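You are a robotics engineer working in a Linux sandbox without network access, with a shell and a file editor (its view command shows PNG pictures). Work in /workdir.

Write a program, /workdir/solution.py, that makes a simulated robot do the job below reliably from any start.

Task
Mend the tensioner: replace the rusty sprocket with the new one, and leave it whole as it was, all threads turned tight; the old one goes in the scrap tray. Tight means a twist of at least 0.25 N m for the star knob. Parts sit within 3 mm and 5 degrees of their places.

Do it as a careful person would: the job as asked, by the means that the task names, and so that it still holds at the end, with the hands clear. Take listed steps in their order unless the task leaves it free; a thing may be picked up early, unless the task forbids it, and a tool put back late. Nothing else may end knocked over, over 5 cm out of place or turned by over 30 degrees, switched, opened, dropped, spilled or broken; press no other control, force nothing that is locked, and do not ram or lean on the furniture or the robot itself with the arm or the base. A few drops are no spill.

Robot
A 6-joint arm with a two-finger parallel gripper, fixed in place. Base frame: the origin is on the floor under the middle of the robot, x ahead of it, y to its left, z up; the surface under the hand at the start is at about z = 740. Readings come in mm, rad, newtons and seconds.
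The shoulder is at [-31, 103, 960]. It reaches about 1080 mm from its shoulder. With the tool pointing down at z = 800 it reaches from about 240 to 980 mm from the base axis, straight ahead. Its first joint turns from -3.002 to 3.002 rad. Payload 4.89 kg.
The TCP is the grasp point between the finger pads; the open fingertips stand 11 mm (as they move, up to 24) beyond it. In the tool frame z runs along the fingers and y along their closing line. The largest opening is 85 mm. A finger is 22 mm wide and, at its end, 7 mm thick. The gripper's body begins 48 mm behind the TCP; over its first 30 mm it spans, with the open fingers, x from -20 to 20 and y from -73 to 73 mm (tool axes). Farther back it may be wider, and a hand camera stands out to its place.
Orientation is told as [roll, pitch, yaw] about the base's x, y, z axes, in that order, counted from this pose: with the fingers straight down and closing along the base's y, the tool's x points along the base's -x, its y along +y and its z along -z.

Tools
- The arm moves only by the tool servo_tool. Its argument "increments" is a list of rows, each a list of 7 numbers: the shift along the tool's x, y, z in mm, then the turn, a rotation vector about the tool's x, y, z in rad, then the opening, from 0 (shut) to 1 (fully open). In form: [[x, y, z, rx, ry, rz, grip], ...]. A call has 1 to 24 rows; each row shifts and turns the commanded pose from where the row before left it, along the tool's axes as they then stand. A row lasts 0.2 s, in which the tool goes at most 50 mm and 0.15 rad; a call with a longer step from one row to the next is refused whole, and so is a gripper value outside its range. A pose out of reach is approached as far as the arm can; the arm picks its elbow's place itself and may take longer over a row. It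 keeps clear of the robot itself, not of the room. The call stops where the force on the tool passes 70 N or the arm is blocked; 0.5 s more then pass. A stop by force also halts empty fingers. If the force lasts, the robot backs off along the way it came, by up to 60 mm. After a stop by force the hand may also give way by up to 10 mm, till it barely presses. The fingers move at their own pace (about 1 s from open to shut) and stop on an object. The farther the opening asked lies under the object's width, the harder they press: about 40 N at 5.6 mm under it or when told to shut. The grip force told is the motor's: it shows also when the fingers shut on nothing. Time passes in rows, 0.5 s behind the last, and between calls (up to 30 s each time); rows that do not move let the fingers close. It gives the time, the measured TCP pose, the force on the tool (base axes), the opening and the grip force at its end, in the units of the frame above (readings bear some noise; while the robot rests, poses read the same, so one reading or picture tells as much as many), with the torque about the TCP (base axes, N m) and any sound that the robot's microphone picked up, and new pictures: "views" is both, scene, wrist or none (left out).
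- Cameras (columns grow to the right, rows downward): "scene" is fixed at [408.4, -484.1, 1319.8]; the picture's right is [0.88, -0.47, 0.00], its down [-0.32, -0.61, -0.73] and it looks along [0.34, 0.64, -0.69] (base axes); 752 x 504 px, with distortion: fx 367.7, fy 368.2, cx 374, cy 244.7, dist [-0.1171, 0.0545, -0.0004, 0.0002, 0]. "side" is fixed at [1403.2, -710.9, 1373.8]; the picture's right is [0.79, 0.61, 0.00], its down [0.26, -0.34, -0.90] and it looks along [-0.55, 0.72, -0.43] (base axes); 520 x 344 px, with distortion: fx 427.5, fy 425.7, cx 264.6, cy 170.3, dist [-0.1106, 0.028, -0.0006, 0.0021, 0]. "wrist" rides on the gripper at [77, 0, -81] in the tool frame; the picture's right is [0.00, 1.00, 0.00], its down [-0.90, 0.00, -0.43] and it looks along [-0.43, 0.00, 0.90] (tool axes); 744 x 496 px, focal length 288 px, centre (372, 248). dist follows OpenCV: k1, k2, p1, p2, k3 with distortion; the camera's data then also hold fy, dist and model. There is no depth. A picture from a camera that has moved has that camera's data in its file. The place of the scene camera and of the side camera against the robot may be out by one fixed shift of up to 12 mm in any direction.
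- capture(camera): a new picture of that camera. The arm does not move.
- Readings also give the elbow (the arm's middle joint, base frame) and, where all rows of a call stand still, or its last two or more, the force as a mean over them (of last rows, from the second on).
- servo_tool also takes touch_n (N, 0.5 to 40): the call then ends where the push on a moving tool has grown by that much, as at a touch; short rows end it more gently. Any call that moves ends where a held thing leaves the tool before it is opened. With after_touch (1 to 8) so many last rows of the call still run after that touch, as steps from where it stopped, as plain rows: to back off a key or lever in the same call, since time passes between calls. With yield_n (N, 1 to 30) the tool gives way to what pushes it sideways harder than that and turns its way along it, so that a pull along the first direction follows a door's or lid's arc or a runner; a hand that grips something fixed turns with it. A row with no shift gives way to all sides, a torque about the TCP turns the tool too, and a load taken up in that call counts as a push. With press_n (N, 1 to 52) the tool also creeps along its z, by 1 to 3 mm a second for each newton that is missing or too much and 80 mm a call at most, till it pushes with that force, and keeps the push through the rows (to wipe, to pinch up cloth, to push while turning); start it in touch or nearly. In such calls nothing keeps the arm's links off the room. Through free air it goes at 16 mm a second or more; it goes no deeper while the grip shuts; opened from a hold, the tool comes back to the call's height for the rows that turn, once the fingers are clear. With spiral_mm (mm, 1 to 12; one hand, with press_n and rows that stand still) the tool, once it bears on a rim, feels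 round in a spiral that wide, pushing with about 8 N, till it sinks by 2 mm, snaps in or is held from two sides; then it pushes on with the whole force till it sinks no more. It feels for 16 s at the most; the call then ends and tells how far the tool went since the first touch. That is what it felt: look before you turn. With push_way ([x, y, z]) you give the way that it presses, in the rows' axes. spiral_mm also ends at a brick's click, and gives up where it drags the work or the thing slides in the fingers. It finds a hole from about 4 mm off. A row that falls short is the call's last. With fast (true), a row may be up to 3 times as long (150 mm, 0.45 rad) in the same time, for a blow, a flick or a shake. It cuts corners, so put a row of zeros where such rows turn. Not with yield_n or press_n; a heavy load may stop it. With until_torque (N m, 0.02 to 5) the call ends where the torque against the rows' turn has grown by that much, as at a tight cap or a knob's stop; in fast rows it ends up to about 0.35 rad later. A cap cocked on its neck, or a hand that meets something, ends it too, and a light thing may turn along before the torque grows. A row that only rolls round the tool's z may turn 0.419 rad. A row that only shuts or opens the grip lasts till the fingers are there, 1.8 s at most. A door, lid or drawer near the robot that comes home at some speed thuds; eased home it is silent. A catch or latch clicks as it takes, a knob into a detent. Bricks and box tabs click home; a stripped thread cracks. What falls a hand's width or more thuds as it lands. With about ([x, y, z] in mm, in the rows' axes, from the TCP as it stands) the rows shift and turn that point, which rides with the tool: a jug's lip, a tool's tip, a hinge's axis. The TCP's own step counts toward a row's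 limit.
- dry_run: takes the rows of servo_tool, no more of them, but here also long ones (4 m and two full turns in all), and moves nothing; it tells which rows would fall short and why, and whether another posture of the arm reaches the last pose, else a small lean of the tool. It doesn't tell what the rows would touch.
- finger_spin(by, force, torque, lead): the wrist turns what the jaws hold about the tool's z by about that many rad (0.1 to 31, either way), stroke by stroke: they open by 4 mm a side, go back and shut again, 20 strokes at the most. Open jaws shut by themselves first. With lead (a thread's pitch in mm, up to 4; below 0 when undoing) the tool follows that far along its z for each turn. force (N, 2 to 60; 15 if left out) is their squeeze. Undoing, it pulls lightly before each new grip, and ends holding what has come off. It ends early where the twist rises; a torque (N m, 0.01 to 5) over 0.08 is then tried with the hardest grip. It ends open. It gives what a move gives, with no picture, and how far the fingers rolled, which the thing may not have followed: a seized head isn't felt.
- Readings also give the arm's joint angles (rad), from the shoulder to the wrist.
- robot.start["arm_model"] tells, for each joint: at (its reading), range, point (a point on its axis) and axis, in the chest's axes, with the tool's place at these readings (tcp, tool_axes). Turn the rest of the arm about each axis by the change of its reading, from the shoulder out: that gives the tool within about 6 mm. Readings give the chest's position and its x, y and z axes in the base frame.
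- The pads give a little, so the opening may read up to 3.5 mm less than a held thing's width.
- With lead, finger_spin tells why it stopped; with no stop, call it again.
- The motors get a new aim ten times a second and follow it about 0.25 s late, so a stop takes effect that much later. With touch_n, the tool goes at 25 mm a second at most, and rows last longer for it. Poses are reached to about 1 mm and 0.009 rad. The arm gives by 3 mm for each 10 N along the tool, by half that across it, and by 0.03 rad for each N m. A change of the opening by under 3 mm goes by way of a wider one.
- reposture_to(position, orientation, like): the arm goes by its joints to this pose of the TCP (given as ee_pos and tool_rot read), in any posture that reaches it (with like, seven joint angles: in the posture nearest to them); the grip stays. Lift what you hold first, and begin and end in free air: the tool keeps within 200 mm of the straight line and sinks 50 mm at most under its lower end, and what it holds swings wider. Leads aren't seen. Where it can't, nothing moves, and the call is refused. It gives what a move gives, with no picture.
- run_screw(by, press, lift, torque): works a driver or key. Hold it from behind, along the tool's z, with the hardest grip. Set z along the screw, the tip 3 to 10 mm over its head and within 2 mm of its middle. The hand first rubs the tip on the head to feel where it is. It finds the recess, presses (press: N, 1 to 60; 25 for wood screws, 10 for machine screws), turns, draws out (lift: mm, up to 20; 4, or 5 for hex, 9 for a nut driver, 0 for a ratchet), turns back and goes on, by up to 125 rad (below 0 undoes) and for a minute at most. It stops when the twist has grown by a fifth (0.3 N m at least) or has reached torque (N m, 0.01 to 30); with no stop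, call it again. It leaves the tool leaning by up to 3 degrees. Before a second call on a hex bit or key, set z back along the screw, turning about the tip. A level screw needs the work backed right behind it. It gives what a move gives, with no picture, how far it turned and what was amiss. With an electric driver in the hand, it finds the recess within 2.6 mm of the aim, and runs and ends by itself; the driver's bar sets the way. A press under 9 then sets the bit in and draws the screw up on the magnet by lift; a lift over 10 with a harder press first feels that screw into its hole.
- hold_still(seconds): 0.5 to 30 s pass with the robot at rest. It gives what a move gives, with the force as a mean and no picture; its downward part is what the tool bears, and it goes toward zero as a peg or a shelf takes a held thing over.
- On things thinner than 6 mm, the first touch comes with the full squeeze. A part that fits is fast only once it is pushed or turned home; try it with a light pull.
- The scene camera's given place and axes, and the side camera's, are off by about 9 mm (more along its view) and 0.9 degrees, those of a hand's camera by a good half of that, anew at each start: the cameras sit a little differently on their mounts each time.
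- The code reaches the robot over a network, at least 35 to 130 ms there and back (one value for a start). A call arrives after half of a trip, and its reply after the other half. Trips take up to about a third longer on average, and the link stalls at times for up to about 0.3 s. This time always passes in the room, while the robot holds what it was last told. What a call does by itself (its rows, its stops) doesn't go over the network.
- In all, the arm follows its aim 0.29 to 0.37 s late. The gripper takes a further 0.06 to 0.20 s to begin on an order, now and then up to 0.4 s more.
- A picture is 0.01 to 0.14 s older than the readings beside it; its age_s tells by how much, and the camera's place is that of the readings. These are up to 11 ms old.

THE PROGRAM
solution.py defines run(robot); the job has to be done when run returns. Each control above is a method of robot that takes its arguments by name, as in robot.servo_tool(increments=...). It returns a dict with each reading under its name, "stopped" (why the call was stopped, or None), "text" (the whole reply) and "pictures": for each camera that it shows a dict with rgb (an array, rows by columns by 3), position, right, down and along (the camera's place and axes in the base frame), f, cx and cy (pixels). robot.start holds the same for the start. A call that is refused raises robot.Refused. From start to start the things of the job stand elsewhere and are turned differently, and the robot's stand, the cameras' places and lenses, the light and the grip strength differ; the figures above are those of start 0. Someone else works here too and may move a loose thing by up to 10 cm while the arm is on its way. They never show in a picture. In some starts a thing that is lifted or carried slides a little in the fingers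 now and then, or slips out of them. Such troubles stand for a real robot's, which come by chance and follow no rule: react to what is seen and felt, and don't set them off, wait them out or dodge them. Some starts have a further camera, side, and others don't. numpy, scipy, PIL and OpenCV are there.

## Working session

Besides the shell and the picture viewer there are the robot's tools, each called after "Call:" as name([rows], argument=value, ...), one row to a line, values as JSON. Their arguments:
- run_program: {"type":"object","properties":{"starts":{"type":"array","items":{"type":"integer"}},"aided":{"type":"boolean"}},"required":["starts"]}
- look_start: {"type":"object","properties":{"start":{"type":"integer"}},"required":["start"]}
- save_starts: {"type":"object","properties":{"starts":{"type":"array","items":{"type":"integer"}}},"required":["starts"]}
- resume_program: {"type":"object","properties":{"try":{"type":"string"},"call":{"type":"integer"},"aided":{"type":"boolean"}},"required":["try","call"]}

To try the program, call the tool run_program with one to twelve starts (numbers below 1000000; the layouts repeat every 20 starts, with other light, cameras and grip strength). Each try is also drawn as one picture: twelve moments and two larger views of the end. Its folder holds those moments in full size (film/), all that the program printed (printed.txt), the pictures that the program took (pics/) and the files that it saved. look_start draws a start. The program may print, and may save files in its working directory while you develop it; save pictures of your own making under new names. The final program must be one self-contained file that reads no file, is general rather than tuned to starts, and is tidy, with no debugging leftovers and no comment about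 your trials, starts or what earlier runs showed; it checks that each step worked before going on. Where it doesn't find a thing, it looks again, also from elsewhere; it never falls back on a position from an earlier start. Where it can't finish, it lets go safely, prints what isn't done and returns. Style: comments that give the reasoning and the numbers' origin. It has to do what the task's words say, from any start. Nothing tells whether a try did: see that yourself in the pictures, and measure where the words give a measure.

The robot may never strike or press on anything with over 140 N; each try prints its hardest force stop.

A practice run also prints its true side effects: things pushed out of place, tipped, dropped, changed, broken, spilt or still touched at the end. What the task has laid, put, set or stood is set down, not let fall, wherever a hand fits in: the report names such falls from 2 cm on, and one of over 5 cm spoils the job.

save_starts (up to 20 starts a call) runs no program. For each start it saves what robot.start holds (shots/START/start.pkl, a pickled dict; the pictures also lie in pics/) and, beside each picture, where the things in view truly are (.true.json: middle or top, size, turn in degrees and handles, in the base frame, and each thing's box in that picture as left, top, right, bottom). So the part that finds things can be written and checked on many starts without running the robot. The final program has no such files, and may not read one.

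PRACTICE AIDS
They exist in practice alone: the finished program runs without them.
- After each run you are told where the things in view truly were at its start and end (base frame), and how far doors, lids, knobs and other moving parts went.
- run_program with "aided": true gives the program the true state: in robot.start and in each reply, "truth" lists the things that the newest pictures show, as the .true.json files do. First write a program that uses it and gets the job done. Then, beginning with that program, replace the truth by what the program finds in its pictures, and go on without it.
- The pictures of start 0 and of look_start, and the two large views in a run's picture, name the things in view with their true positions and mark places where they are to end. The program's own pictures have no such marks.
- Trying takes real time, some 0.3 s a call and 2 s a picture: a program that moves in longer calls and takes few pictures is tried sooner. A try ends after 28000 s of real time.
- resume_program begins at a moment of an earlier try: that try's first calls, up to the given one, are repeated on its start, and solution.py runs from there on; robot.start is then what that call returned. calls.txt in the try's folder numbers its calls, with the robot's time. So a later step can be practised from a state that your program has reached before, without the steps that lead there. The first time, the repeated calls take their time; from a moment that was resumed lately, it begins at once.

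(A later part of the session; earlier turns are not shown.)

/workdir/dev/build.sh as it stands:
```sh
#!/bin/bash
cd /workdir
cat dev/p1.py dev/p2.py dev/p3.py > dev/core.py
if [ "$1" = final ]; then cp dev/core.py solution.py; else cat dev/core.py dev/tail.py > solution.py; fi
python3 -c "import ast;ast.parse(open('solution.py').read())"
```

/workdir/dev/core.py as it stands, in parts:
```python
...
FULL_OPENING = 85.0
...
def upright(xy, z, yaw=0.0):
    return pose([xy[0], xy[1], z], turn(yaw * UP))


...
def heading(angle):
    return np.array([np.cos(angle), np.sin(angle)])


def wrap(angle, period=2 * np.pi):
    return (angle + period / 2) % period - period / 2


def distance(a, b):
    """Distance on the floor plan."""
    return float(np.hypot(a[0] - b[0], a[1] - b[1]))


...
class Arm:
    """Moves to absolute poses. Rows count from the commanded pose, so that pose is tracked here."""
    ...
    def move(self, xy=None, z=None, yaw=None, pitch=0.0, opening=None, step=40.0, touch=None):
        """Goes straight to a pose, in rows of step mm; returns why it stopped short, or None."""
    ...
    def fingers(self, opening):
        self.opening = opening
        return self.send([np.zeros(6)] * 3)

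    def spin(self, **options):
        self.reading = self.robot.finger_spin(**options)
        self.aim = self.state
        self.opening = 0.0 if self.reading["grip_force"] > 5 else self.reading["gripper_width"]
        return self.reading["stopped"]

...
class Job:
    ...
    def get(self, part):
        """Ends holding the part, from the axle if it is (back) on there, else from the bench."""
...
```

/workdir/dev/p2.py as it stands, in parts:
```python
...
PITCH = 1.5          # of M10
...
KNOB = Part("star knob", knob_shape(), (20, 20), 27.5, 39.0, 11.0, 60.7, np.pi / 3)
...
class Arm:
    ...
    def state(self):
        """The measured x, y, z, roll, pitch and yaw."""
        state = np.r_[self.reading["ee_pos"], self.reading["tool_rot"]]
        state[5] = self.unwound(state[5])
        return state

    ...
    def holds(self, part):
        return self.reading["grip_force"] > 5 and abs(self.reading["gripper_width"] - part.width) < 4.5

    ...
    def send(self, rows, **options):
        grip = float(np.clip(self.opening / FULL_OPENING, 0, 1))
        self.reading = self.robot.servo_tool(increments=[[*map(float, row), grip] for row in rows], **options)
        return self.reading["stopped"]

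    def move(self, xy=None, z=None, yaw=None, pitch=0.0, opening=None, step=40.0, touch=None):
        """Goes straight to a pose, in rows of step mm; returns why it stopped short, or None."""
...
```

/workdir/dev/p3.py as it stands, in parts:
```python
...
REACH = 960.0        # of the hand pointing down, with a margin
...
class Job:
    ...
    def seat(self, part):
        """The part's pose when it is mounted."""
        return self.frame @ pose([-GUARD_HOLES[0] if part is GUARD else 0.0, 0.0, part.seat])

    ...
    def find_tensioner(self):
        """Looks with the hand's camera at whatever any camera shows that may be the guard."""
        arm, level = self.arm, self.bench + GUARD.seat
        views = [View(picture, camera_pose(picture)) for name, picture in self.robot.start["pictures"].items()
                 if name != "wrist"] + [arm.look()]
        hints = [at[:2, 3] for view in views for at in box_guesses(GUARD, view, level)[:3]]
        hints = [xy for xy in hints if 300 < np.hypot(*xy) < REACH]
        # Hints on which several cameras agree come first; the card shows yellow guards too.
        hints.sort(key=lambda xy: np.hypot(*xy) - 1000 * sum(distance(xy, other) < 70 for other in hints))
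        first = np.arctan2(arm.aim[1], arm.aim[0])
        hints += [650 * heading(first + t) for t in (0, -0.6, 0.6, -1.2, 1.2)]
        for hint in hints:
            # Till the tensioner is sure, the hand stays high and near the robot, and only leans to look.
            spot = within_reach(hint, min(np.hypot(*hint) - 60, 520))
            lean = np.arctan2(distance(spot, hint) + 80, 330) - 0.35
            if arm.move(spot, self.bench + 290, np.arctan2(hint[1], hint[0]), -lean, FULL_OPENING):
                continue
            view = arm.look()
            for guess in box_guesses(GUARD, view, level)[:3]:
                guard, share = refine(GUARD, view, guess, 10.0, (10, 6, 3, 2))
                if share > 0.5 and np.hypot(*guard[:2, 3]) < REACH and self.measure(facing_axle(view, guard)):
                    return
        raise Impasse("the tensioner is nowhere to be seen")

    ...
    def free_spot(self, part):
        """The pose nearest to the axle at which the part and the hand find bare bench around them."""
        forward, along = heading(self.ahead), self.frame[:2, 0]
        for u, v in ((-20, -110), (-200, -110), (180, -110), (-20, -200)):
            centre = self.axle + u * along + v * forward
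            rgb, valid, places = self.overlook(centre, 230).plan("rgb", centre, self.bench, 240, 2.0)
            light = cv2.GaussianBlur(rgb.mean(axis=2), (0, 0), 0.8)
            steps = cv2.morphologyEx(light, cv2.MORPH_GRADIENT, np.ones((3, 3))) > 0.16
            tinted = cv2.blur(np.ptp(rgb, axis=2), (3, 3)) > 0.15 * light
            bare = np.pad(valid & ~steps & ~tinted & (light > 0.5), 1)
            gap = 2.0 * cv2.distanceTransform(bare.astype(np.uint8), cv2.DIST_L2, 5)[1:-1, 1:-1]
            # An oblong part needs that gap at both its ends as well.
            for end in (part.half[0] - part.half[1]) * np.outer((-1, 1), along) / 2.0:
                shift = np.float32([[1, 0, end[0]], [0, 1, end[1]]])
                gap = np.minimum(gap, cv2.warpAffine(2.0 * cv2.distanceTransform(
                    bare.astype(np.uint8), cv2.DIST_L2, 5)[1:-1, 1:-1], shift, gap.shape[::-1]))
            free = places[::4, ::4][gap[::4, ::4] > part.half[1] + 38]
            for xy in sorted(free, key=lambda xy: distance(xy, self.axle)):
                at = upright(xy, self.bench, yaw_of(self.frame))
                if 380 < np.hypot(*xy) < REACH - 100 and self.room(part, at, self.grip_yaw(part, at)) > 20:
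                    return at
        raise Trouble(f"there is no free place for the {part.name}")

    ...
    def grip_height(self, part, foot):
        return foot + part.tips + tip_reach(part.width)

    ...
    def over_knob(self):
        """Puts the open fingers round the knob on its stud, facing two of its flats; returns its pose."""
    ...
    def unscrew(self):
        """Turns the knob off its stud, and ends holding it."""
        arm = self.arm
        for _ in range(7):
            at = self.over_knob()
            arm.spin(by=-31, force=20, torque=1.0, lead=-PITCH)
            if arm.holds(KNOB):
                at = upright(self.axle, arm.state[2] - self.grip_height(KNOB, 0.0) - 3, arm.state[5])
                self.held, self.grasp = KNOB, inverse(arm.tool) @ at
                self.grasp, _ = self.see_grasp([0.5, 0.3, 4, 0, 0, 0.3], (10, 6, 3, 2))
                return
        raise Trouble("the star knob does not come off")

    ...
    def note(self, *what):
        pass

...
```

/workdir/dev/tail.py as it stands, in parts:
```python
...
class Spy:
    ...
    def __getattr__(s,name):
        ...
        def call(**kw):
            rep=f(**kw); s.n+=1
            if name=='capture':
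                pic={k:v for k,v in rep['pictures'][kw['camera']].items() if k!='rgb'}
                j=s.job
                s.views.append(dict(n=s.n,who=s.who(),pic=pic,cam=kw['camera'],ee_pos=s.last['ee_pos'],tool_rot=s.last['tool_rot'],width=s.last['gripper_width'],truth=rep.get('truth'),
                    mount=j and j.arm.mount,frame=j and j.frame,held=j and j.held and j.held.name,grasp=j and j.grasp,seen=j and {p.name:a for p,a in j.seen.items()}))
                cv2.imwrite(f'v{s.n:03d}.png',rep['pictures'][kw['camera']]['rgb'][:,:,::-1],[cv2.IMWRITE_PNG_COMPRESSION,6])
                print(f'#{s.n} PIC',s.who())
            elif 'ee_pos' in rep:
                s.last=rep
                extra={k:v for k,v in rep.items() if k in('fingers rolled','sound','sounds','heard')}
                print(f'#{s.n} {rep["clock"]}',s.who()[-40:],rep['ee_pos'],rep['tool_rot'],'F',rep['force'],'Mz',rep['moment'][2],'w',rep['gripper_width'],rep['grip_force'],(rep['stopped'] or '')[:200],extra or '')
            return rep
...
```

View /workdir/v/a.png

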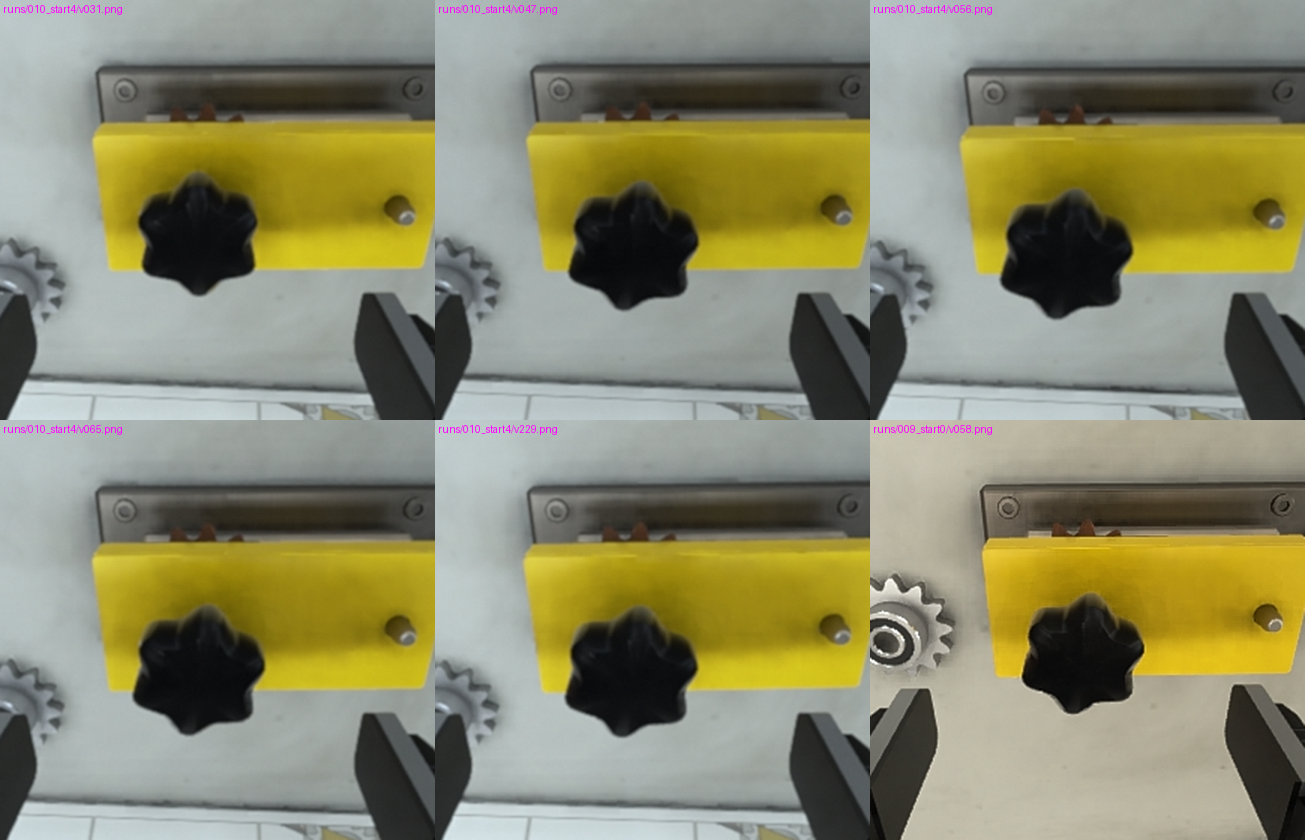

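```bash
cd /workdir; cat > dev/e9.py <<'E'

def run(robot):
    np.set_printoptions(precision=2,suppress=True,linewidth=200)
    print(robot.start['text'])
    arm=Arm(robot)
    send=arm.send
    def s(rows,**k):
        r=send(rows,**k); q=arm.reading; print(q['clock'],q['ee_pos'],q['tool_rot'],q['force'],q['moment'],q['gripper_width'],q['grip_force'],r,[ (k,v) for k,v in q.items() if 'sound' in k or 'hear' in k]); return r
    arm.send=s
    arm.move(xy=[650.54,155.56],z=843,yaw=0.59)
    arm.fingers(0)
    print('pull')
    for i in range(5): arm.move(z=arm.aim[2]+1)
    print('ccw with pull')
    for i in range(8): arm.move(yaw=arm.aim[5]+0.05)
    print('cw')
    for i in range(8): arm.move(yaw=arm.aim[5]-0.1)
    print('ccw')
    for i in range(10): arm.move(yaw=arm.aim[5]+0.1)
    print('pull')
    for i in range(5): arm.move(z=arm.aim[2]+1)
E
cat dev/core.py dev/e9.py > solution.py
```

```text
(no output)
```

Call:
resume_program(try="runs/010_start4", call=52, aided=true)

```text
start 4: the program ran to its end; ended at 325 s after 39 calls; force stops 0; side effects: ct knob is still touched; picture: runs/012_start4/film.png
truly, at the start (base frame, mm): new sprocket middle [780.0, 135.0, 750.0], turned 89.0 degrees; chain guard middle [633.0, 173.0, 793.0], turned -45.0 degrees; star knob middle [651.0, 156.0, 814.0], turned -45.0 degrees; rusty sprocket middle [651.0, 155.0, 776.0], turned -45.0 degrees; scrap top [856.0, -7.0, 744.0], turned -45.0 degrees
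truly, at the end (base frame, mm): new sprocket middle [780.0, 135.0, 750.0], turned 89.0 degrees; chain guard middle [633.0, 173.0, 793.0], turned -45.0 degrees; star knob middle [650.0, 155.0, 834.0], turned -31.0 degrees; rusty sprocket middle [651.0, 155.0, 776.0], turned -45.0 degrees; scrap top [856.0, -7.0, 744.0], turned -45.0 degrees; leaflet middle [811.0, 354.0, 873.0], turned -49.0 degrees; scrap tray middle [856.0, -7.0, 755.0], turned -45.0 degrees
9.5 [650.7, 156.1, 847.7] [0.001, -0.002, 0.99] [0.5, -0.5, -0.4] [0.03, 0.0, 0.0] 39.0 41.0 None []
cw
300.6 [650.4, 156.3, 847.7] [0.002, -0.002, 0.893] [0.3, -1.6, 0.3] [0.0, 0.0, 0.02] 39.0 40.6 None []
301.8 [650.3, 156.3, 847.5] [0.002, 0.0, 0.791] [-0.1, 0.2, 0.3] [0.01, -0.04, -0.01] 39.0 40.3 None []
302.9 [650.4, 156.3, 847.3] [0.002, 0.0, 0.688] [-0.6, 0.7, -0.2] [0.0, -0.01, 0.03] 39.0 40.9 None []
304.0 [650.4, 156.3, 847.2] [0.002, 0.0, 0.59] [0.2, -0.4, -0.4] [0.02, -0.02, 0.02] 39.0 41.6 None []
305.1 [650.6, 156.3, 846.7] [0.001, 0.0, 0.491] [-0.6, -0.4, 0.4] [0.01, -0.02, 0.04] 39.0 40.4 None []
306.2 [650.6, 156.3, 847.1] [0.002, -0.002, 0.389] [0.3, 0.0, -0.5] [-0.03, -0.02, 0.01] 39.0 40.8 None []
307.4 [650.6, 156.2, 848.2] [0.002, 0.0, 0.293] [0.9, -0.3, -0.2] [-0.01, 0.03, 0.03] 39.0 41.0 None []
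308.5 [650.7, 156.2, 848.2] [0.002, -0.002, 0.192] [0.1, 0.1, 0.1] [-0.01, -0.03, -0.01] 39.0 41.0 None []
ccw
309.6 [650.6, 156.2, 848.0] [0.002, -0.002, 0.288] [0.6, 0.6, 0.1] [0.02, 0.01, -0.02] 39.0 41.2 None []
310.7 [650.6, 156.2, 847.8] [0.002, -0.002, 0.391] [0.6, 0.0, 0.7] [0.03, 0.01, 0.0] 39.0 41.2 None []
311.8 [650.6, 156.3, 847.4] [0.002, 0.0, 0.489] [0.5, -0.1, -0.8] [-0.01, -0.01, -0.02] 39.0 40.8 None []
312.9 [650.6, 156.3, 847.2] [0.002, 0.0, 0.592] [-0.1, -0.6, -0.1] [-0.06, -0.03, 0.03] 39.0 41.3 None []
314.1 [650.6, 156.3, 847.6] [0.001, 0.0, 0.688] [-0.1, 0.8, -0.7] [-0.04, 0.0, -0.01] 39.0 40.8 None []
315.2 [650.6, 156.3, 847.4] [0.002, 0.0, 0.791] [0.5, 1.0, 0.2] [0.02, 0.02, 0.0] 39.0 40.9 None []
316.3 [650.6, 156.3, 847.8] [0.002, 0.0, 0.888] [0.5, 0.3, 0.2] [-0.01, -0.02, 0.03] 39.0 40.5 None []
317.4 [650.6, 156.4, 847.5] [0.002, 0.0, 0.991] [-0.2, 0.2, -0.7] [-0.03, -0.01, -0.01] 39.0 41.0 None []
318.5 [650.3, 155.6, 846.9] [0.002, 0.0, 1.089] [-0.1, -0.9, 0.5] [-0.02, 0.01, -0.01] 39.0 40.3 None []
319.6 [650.3, 155.7, 847.3] [0.002, 0.0, 1.19] [-0.1, 0.8, 0.0] [0.0, 0.01, 0.01] 39.0 40.3 None []
pull
320.8 [650.3, 155.6, 848.4] [0.002, 0.0, 1.19] [0.0, 1.0, -0.7] [-0.02, -0.03, 0.01] 39.0 40.6 None []
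321.9 [650.3, 155.8, 849.8] [0.002, 0.0, 1.19] [0.1, -0.5, -0.2] [-0.04, 0.03, 0.0] 39.0 40.9 None []
323.0 [650.3, 155.8, 850.7] [0.002, 0.0, 1.19] [0.9, -0.8, -0.4] [0.01, 0.02, -0.01] 39.0 40.3 None []
324.1 [650.2, 155.8, 851.6] [0.002, 0.0, 1.19] [1.0, -0.4, -0.3] [-0.03, 0.02, -0.02] 39.0 41.0 None []
325.3 [650.4, 155.6, 853.2] [0.002, 0.0, 1.19] [0.4, -1.0, 0.0] [0.02, -0.01, 0.02] 39.0 41.0 None []
```

```bash
cd /workdir; head -36 runs/012_start4/printed.txt
```

```text
clock: 279.1
ee_pos: [650.5, 155.9, 850.0]
tool_rot: [0.002, -0.009, 2.674]
force: [-0.1, -0.1, -0.8]
moment: [0.01, 0.0, 0.0]
gripper_width: 39.4
grip_force: 40.2
joint angles: [0.035, 0.469, 0.0, 1.78, 2.243, 1.567, -2.637]
elbow: [253.3, 13.3, 1338.5]
chest position: [0.1, 0.1, 959.9]
chest axes: [[1.0, 0.0, 0.0], [0.0, 1.0, 0.0], [0.0, 0.0, 1.0]]
fingers rolled: -14.661
strokes: 6
stopped: it has come off its thread and is still held
283.2 [650.9, 156.0, 842.4] [0.0, -0.003, 0.592] [-0.1, 0.6, -0.4] [-0.01, 0.0, 0.0] 39.6 0.0 None []
284.9 [651.0, 155.8, 842.6] [0.0, -0.005, 0.592] [3.1, -0.8, 0.5] [0.0, 0.0, -0.03] 39.0 40.6 None []
pull
286.1 [651.0, 155.9, 842.6] [0.0, -0.005, 0.592] [3.8, -0.1, -3.0] [-0.01, -0.03, 0.0] 39.0 41.0 None []
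287.2 [651.0, 155.9, 842.6] [0.0, -0.005, 0.592] [4.1, 0.5, -4.7] [0.02, 0.0, 0.02] 39.0 40.5 None []
288.3 [651.0, 155.8, 842.6] [0.0, -0.005, 0.592] [4.9, -1.2, -6.8] [-0.01, -0.08, 0.03] 39.0 41.2 None []
289.4 [651.0, 155.8, 842.7] [0.0, -0.003, 0.592] [2.1, 0.3, -10.0] [-0.02, -0.08, 0.05] 39.0 41.3 None []
290.5 [651.0, 155.8, 842.7] [0.0, -0.002, 0.592] [3.0, -0.3, -10.2] [-0.02, -0.11, 0.0] 39.0 40.9 None []
ccw with pull
291.6 [651.0, 155.9, 842.7] [0.0, -0.002, 0.637] [3.8, -0.1, -11.9] [0.0, -0.08, -0.03] 39.0 41.1 None []
292.8 [650.7, 155.9, 847.5] [0.002, 0.0, 0.689] [-0.1, -0.3, -0.5] [0.0, 0.01, 0.03] 39.0 40.6 None []
293.9 [650.6, 156.0, 848.4] [0.002, -0.002, 0.744] [-1.0, 0.3, 0.0] [0.02, 0.03, 0.02] 39.0 40.8 None []
295.0 [650.5, 156.1, 847.9] [0.002, -0.002, 0.792] [-0.7, 0.8, -0.5] [0.0, -0.02, 0.01] 39.0 40.5 None []
296.1 [650.6, 156.2, 847.6] [0.001, 0.0, 0.84] [-0.6, 0.5, 0.3] [0.0, 0.0, 0.03] 39.0 40.7 None []
297.3 [650.7, 156.1, 848.2] [0.002, -0.002, 0.89] [0.0, -0.7, 1.0] [-0.01, 0.02, 0.0] 39.0 41.0 None []
298.4 [650.7, 156.1, 847.9] [0.002, -0.002, 0.939] [0.8, 0.5, -0.8] [-0.04, -0.02, -0.01] 39.0 40.4 None []
299.5 [650.7, 156.1, 847.7] [0.001, -0.002, 0.99] [0.5, -0.5, -0.4] [0.03, 0.0, 0.0] 39.0 41.0 None []
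cw
300.6 [650.4, 156.3, 847.7] [0.002, -0.002, 0.893] [0.3, -1.6, 0.3] [0.0, 0.0, 0.02] 39.0 40.6 None []
301.8 [650.3, 156.3, 847.5] [0.002, 0.0, 0.791] [-0.1, 0.2, 0.3] [0.01, -0.04, -0.01] 39.0 40.3 None []
302.9 [650.4, 156.3, 847.3] [0.002, 0.0, 0.688] [-0.6, 0.7, -0.2] [0.0, -0.01, 0.03] 39.0 40.9 None []
304.0 [650.4, 156.3, 847.2] [0.002, 0.0, 0.59] [0.2, -0.4, -0.4] [0.02, -0.02, 0.02] 39.0 41.6 None []
```

```bash
cd /workdir; cat > dev/e9.py <<'E'

def run(robot):
    np.set_printoptions(precision=2,suppress=True,linewidth=200)
    arm=Arm(robot)
    send=arm.send
    def show(r=None):
        q=arm.reading; print(q['clock'],q['ee_pos'],q['tool_rot'],q['force'],q['moment'],q['gripper_width'],q['grip_force'],r,q.get('fingers rolled'),[ (k,v) for k,v in q.items() if 'sound' in k or 'hear' in k])
    def s(rows,**k):
        r=send(rows,**k); show(r); return r
    arm.send=s
    xy=[650.54,155.56]
    for trial in range(3):
        print('== trial',trial)
        arm.opening=0
        arm.move(xy=xy,z=850,yaw=0.59)
        arm.move(z=838,step=2,touch=4)
        arm.fingers(57)
        arm.move(xy=xy,z=843)
        arm.fingers(0)
        if trial: arm.move(yaw=arm.aim[5]-0.3*trial)
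        print('ccw no pull')
        arm.move(z=arm.aim[2]-1)
        for i in range(5):
            arm.move(yaw=arm.aim[5]+0.2)
            if abs(arm.reading['moment'][2])>0.4: break
        arm.fingers(57)
        show(arm.spin(by=-6,force=20,torque=0.3,lead=-1.5))
        if arm.reading['grip_force']>5: continue
        print('pull stroke')
        arm.move(xy=xy,z=843,yaw=0.3); arm.fingers(0)
        arm.move(z=arm.aim[2]+3)
        for i in range(4): arm.move(yaw=arm.aim[5]+0.4)
        arm.move(z=arm.aim[2]+3)
E
cat dev/core.py dev/e9.py > solution.py
```

```text
(no output)
```

Call:
resume_program(try="runs/010_start4", call=52, aided=true)

```text
start 4: the program ran to its end; ended at 402 s after 46 calls; force stops 0; side effects: ct knob is still touched; picture: runs/013_start4/film.png
truly, at the start (base frame, mm): new sprocket middle [780.0, 135.0, 750.0], turned 89.0 degrees; chain guard middle [633.0, 173.0, 793.0], turned -45.0 degrees; star knob middle [651.0, 156.0, 814.0], turned -45.0 degrees; rusty sprocket middle [651.0, 155.0, 776.0], turned -45.0 degrees; scrap top [856.0, -7.0, 744.0], turned -45.0 degrees
truly, at the end (base frame, mm): new sprocket middle [780.0, 135.0, 750.0], turned 89.0 degrees; chain guard middle [633.0, 173.0, 793.0], turned -45.0 degrees; star knob middle [651.0, 155.0, 828.0], turned -37.0 degrees; rusty sprocket middle [651.0, 155.0, 776.0], turned -45.0 degrees; scrap top [856.0, -7.0, 744.0], turned -45.0 degrees; leaflet middle [811.0, 354.0, 873.0], turned -49.0 degrees; scrap tray middle [856.0, -7.0, 755.0], turned -45.0 degrees
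.4 39.9 None None []
334.4 [650.8, 155.8, 843.4] [-0.004, 0.0, 0.684] [0.3, 0.3, 2.9] [-0.06, 0.03, 0.02] 38.4 40.7 None None []
335.7 [650.4, 156.0, 843.4] [-0.003, -0.002, 0.886] [0.9, -0.3, 2.6] [-0.01, 0.0, 0.01] 38.4 40.7 None None []
337.0 [650.3, 155.5, 843.4] [-0.003, -0.002, 1.088] [0.2, -0.2, 3.0] [-0.02, 0.03, -0.02] 38.4 41.1 None None []
338.4 [650.4, 155.7, 843.4] [-0.003, -0.002, 1.286] [-0.8, 0.8, 2.6] [0.0, 0.03, -0.01] 38.4 40.7 None None []
340.1 [650.3, 155.6, 842.2] [-0.003, -0.002, 1.286] [-0.3, -0.2, 0.4] [0.05, 0.03, -0.01] 57.6 0.2 None None []
359.6 [650.4, 155.2, 847.8] [-0.005, -0.002, 2.686] [0.8, 0.4, -0.5] [0.01, 0.01, -0.03] 38.4 39.3 it has come off its thread and is still held -4.538 []
== trial 2
363.8 [650.3, 155.5, 849.6] [-0.002, -0.002, 0.588] [-0.2, 0.2, -0.6] [0.02, -0.02, 0.0] 38.4 39.3 None None []
365.5 [650.0, 155.3, 842.6] [-0.002, -0.002, 0.588] [-0.1, 0.1, -0.1] [0.0, -0.02, 0.04] 38.4 38.9 stopped in row 6: the force on the tool changed by as much as was asked; the commanded pose now lies on the row's line, as far along as the tool got None []
367.2 [650.1, 155.3, 842.6] [-0.002, -0.002, 0.588] [-0.2, -0.8, 0.0] [0.0, -0.02, 0.04] 57.1 0.0 None None []
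368.3 [650.1, 155.3, 842.6] [-0.002, -0.002, 0.588] [-0.7, 0.5, -0.5] [0.01, -0.01, 0.03] 57.1 0.1 None None []
370.3 [650.0, 155.3, 842.7] [-0.002, -0.002, 0.588] [0.4, -1.0, 0.0] [0.02, -0.01, 0.02] 38.5 39.6 None None []
372.2 [650.0, 155.6, 842.5] [-0.002, 0.0, -0.009] [-3.4, 0.4, 0.5] [0.01, -0.04, 0.07] 38.5 39.4 None None []
ccw no pull
373.3 [650.0, 155.6, 842.5] [-0.002, 0.0, -0.011] [-3.8, 0.4, 3.5] [-0.01, 0.05, -0.01] 38.5 39.8 None None []
374.6 [650.1, 155.5, 842.6] [-0.002, 0.002, 0.18] [-3.4, -0.2, 2.3] [0.01, -0.01, -0.07] 38.5 40.6 None None []
375.9 [650.1, 155.4, 842.6] [-0.002, 0.001, 0.38] [-3.6, -0.1, 3.0] [0.03, -0.03, -0.06] 38.5 40.3 None None []
377.2 [650.2, 155.3, 842.7] [0.0, 0.002, 0.583] [-3.5, -0.1, 2.3] [-0.02, 0.03, -0.05] 38.5 39.6 None None []
378.6 [650.7, 155.1, 842.8] [-0.002, 0.002, 0.784] [-0.4, -0.5, 3.0] [-0.01, -0.01, -0.02] 38.5 39.6 None None []
379.9 [650.8, 155.1, 842.8] [-0.002, 0.002, 0.988] [0.1, -0.6, 2.6] [0.01, 0.04, -0.02] 38.5 39.9 None None []
381.9 [650.7, 155.3, 841.7] [-0.002, 0.002, 0.988] [-0.2, 0.1, 0.2] [0.03, -0.02, 0.0] 57.2 0.0 None None []
402.4 [650.1, 155.4, 846.9] [-0.002, -0.002, 2.734] [-0.3, -0.1, -1.0] [0.0, 0.01, -0.01] 38.4 39.8 it has come off its thread and is still held -4.887 []
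```

```bash
cd /workdir; cut -c1-190 runs/013_start4/printed.txt
```

```text
== trial 0
283.2 [650.4, 156.1, 850.4] [0.0, -0.002, 0.594] [-0.3, 0.4, 0.0] [0.0, 0.02, -0.02] 39.4 39.9 None None []
284.7 [650.7, 155.8, 844.6] [0.002, -0.003, 0.595] [0.7, -0.3, 0.5] [0.02, -0.01, 0.01] 39.4 39.5 stopped in row 5: the force on the tool changed by as much as was asked; the commanded pose 
286.4 [650.7, 155.8, 844.6] [0.002, -0.003, 0.595] [-0.6, 0.4, -0.1] [0.01, -0.02, 0.01] 56.6 0.2 None None []
287.5 [650.7, 155.7, 843.8] [0.002, -0.003, 0.595] [-0.5, -0.5, -0.1] [-0.03, 0.01, -0.02] 56.6 0.1 None None []
289.5 [650.7, 155.7, 844.0] [0.0, -0.003, 0.595] [0.0, -1.3, 2.1] [-0.01, 0.01, 0.03] 39.0 39.6 None None []
ccw no pull
290.6 [650.7, 155.7, 844.0] [0.0, -0.003, 0.595] [-1.2, 0.0, 4.9] [-0.01, 0.01, 0.01] 39.0 39.9 None None []
291.9 [650.9, 155.9, 843.8] [0.001, -0.005, 0.773] [0.0, 1.4, 2.5] [0.01, 0.0, -0.48] 39.0 38.1 None None []
293.6 [650.7, 155.9, 842.5] [-0.003, 0.002, 0.791] [0.9, 0.3, -0.2] [-0.01, 0.01, -0.04] 57.7 0.1 None None []
307.5 [650.7, 155.8, 842.9] [-0.003, 0.002, 0.853] [-0.7, 0.4, -0.4] [0.0, 0.0, -0.02] 57.3 0.1 the twist at the wrist rose to the torque asked for 0.0 []
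pull stroke
309.2 [650.6, 155.8, 842.9] [-0.003, 0.002, 0.297] [-0.7, 0.2, 0.5] [-0.02, 0.02, 0.03] 57.3 0.0 None None []
311.2 [650.8, 155.6, 843.0] [-0.003, 0.0, 0.298] [-0.2, -0.6, 1.6] [-0.11, -0.02, 0.0] 38.5 39.3 None None []
312.5 [650.7, 155.5, 845.9] [-0.002, 0.0, 0.296] [-0.9, -0.2, -0.2] [0.02, -0.02, 0.0] 38.5 39.8 None None []
314.0 [650.0, 155.8, 845.6] [-0.002, -0.002, 0.698] [0.6, -0.7, -0.9] [0.01, -0.08, 0.03] 38.5 39.3 None None []
315.5 [650.1, 155.8, 845.3] [-0.002, -0.002, 1.098] [-0.1, 0.2, 0.3] [0.01, -0.04, -0.01] 38.5 38.8 None None []
317.1 [650.1, 155.9, 845.9] [-0.002, -0.002, 1.496] [-0.7, 0.7, -0.3] [0.0, -0.01, 0.03] 38.5 39.4 None None []
318.6 [650.1, 156.0, 845.5] [-0.002, -0.002, 1.901] [0.1, -0.2, -0.4] [0.03, -0.01, 0.02] 38.5 40.1 None None []
319.7 [650.1, 156.1, 848.3] [-0.002, -0.002, 1.899] [-0.7, -0.4, 0.4] [0.01, -0.02, 0.04] 38.5 38.9 None None []
== trial 1
322.6 [650.9, 155.5, 849.4] [-0.003, -0.002, 0.588] [-0.8, -0.4, -0.1] [0.0, 0.02, 0.02] 38.5 39.6 None None []
324.3 [650.7, 155.7, 843.3] [-0.003, 0.0, 0.588] [-0.2, 0.2, 0.5] [0.02, -0.01, 0.01] 38.5 39.1 stopped in row 5: the force on the tool changed by as much as was asked; the commanded pose no
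326.1 [650.7, 155.7, 843.3] [-0.003, -0.002, 0.59] [-0.5, -0.5, -0.1] [0.0, 0.02, 0.01] 57.6 0.1 None None []
327.2 [650.7, 155.7, 843.3] [-0.003, -0.002, 0.59] [-0.2, 0.3, 0.1] [0.0, 0.04, 0.02] 57.6 0.1 None None []
329.1 [650.7, 155.7, 843.4] [-0.003, -0.002, 0.59] [0.5, 0.6, 0.5] [-0.01, 0.0, 0.04] 38.4 41.4 None None []
330.6 [650.8, 155.7, 843.3] [-0.003, 0.0, 0.291] [0.8, 0.1, 0.5] [0.01, 0.02, 0.04] 38.4 40.8 None None []
ccw no pull
331.7 [650.8, 155.7, 843.3] [-0.003, -0.002, 0.291] [-0.4, 1.0, 3.0] [0.02, 0.01, 0.01] 38.4 40.6 None None []
333.1 [650.7, 155.7, 843.4] [-0.004, 0.0, 0.483] [0.1, -0.4, 3.0] [-0.01, 0.0, -0.03] 38.4 39.9 None None []
334.4 [650.8, 155.8, 843.4] [-0.004, 0.0, 0.684] [0.3, 0.3, 2.9] [-0.06, 0.03, 0.02] 38.4 40.7 None None []
335.7 [650.4, 156.0, 843.4] [-0.003, -0.002, 0.886] [0.9, -0.3, 2.6] [-0.01, 0.0, 0.01] 38.4 40.7 None None []
337.0 [650.3, 155.5, 843.4] [-0.003, -0.002, 1.088] [0.2, -0.2, 3.0] [-0.02, 0.03, -0.02] 38.4 41.1 None None []
338.4 [650.4, 155.7, 843.4] [-0.003, -0.002, 1.286] [-0.8, 0.8, 2.6] [0.0, 0.03, -0.01] 38.4 40.7 None None []
340.1 [650.3, 155.6, 842.2] [-0.003, -0.002, 1.286] [-0.3, -0.2, 0.4] [0.05, 0.03, -0.01] 57.6 0.2 None None []
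359.6 [650.4, 155.2, 847.8] [-0.005, -0.002, 2.686] [0.8, 0.4, -0.5] [0.01, 0.01, -0.03] 38.4 39.3 it has come off its thread and is still held -4.538 []
== trial 2
363.8 [650.3, 155.5, 849.6] [-0.002, -0.002, 0.588] [-0.2, 0.2, -0.6] [0.02, -0.02, 0.0] 38.4 39.3 None None []
365.5 [650.0, 155.3, 842.6] [-0.002, -0.002, 0.588] [-0.1, 0.1, -0.1] [0.0, -0.02, 0.04] 38.4 38.9 stopped in row 6: the force on the tool changed by as much as was asked; the commanded pose
367.2 [650.1, 155.3, 842.6] [-0.002, -0.002, 0.588] [-0.2, -0.8, 0.0] [0.0, -0.02, 0.04] 57.1 0.0 None None []
368.3 [650.1, 155.3, 842.6] [-0.002, -0.002, 0.588] [-0.7, 0.5, -0.5] [0.01, -0.01, 0.03] 57.1 0.1 None None []
370.3 [650.0, 155.3, 842.7] [-0.002, -0.002, 0.588] [0.4, -1.0, 0.0] [0.02, -0.01, 0.02] 38.5 39.6 None None []
372.2 [650.0, 155.6, 842.5] [-0.002, 0.0, -0.009] [-3.4, 0.4, 0.5] [0.01, -0.04, 0.07] 38.5 39.4 None None []
ccw no pull
373.3 [650.0, 155.6, 842.5] [-0.002, 0.0, -0.011] [-3.8, 0.4, 3.5] [-0.01, 0.05, -0.01] 38.5 39.8 None None []
374.6 [650.1, 155.5, 842.6] [-0.002, 0.002, 0.18] [-3.4, -0.2, 2.3] [0.01, -0.01, -0.07] 38.5 40.6 None None []
375.9 [650.1, 155.4, 842.6] [-0.002, 0.001, 0.38] [-3.6, -0.1, 3.0] [0.03, -0.03, -0.06] 38.5 40.3 None None []
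377.2 [650.2, 155.3, 842.7] [0.0, 0.002, 0.583] [-3.5, -0.1, 2.3] [-0.02, 0.03, -0.05] 38.5 39.6 None None []
378.6 [650.7, 155.1, 842.8] [-0.002, 0.002, 0.784] [-0.4, -0.5, 3.0] [-0.01, -0.01, -0.02] 38.5 39.6 None None []
379.9 [650.8, 155.1, 842.8] [-0.002, 0.002, 0.988] [0.1, -0.6, 2.6] [0.01, 0.04, -0.02] 38.5 39.9 None None []
381.9 [650.7, 155.3, 841.7] [-0.002, 0.002, 0.988] [-0.2, 0.1, 0.2] [0.03, -0.02, 0.0] 57.2 0.0 None None []
402.4 [650.1, 155.4, 846.9] [-0.002, -0.002, 2.734] [-0.3, -0.1, -1.0] [0.0, 0.01, -0.01] 38.4 39.8 it has come off its thread and is still held -4.887 []
```

```bash
cd /workdir; python3 - <<'E'
import re
p=open('dev/p2.py').read()
p=p.replace('''        return self.reading["stopped"]

    def move(''','''        # A row that falls short ends the call too, but only the reply's text says so.
        return self.reading["stopped"] or ("out of reach" if "out of reach" in self.reading["text"] else None)

    def move(''')
open('dev/p2.py','w').write(p)
p=open('dev/p3.py').read()
p=p.replace("hints.sort(key=lambda xy: np.hypot(*xy) - 1000 * sum(distance(xy, other) < 70 for other in hints))",
"hints = sorted(hints, key=lambda xy: np.hypot(*xy) - 1000 * sum(distance(xy, other) < 70 for other in hints))")
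p=p.replace('''            if arm.move(spot, self.bench + 290, np.arctan2(hint[1], hint[0]), -lean, FULL_OPENING):
                continue
''','''            bearing = np.arctan2(hint[1], hint[0])
            while abs(wrap(bearing - np.arctan2(arm.aim[1], arm.aim[0]))) > 0.6:
                now = np.arctan2(arm.aim[1], arm.aim[0])
                if arm.move(520 * heading(now + 0.5 * np.sign(wrap(bearing - now))), self.bench + 290):
                    break
            if arm.move(spot, self.bench + 290, bearing, -lean, FULL_OPENING):
                continue
''')
p=p.replace('''            arm.spin(by=-31, force=20, torque=1.0, lead=-PITCH)
            if arm.holds(KNOB):
                at = upright(self.axle, arm.state[2] - self.grip_height(KNOB, 0.0) - 3, arm.state[5])
''','''            fast = at[2, 3] < self.seat(KNOB)[2, 3] + 2
            stopped = arm.spin(by=-31, force=20, torque=1.0 if fast else 0.3, lead=-PITCH)
            if stopped and not arm.holds(KNOB):
                self.note("pull stroke")
                at = self.over_knob()
                arm.fingers(0.0)
                z = arm.state[2]
                arm.move(z=z + 3)
                arm.move(z=z + 3.3, yaw=arm.aim[5] + 1.2)
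                arm.move(z=z + 6)
                if arm.state[2] < z + 4:
                    arm.move(z=z)
                    arm.fingers(KNOB.width + 18)
            if arm.holds(KNOB):
                at = upright(self.axle, arm.state[2] - self.grip_height(KNOB, 0.0) - 3, arm.state[5])
''')
p=p.replace("380 < np.hypot(*xy) < REACH - 100","450 < np.hypot(*xy) < REACH - 100")
open('dev/p3.py','w').write(p)
p=open('dev/tail.py').read()
p=p.replace("extra={k:v for k,v in rep.items() if k in('fingers rolled','sound','sounds','heard')}",
"extra=[l for l in rep['text'].split('\\n') if not l.startswith(('clock','ee_pos','tool_rot','force','mean force','moment','gripper_w','grip_f','joint','elbow','chest','stopped','strokes'))]")
p=p.replace("(rep['stopped'] or '')[:200]","(rep['stopped'] or '').split('; the commanded')[0][:200]")
open('dev/tail.py','w').write(p)
E
dev/build.sh
```

```text
(no output)
```

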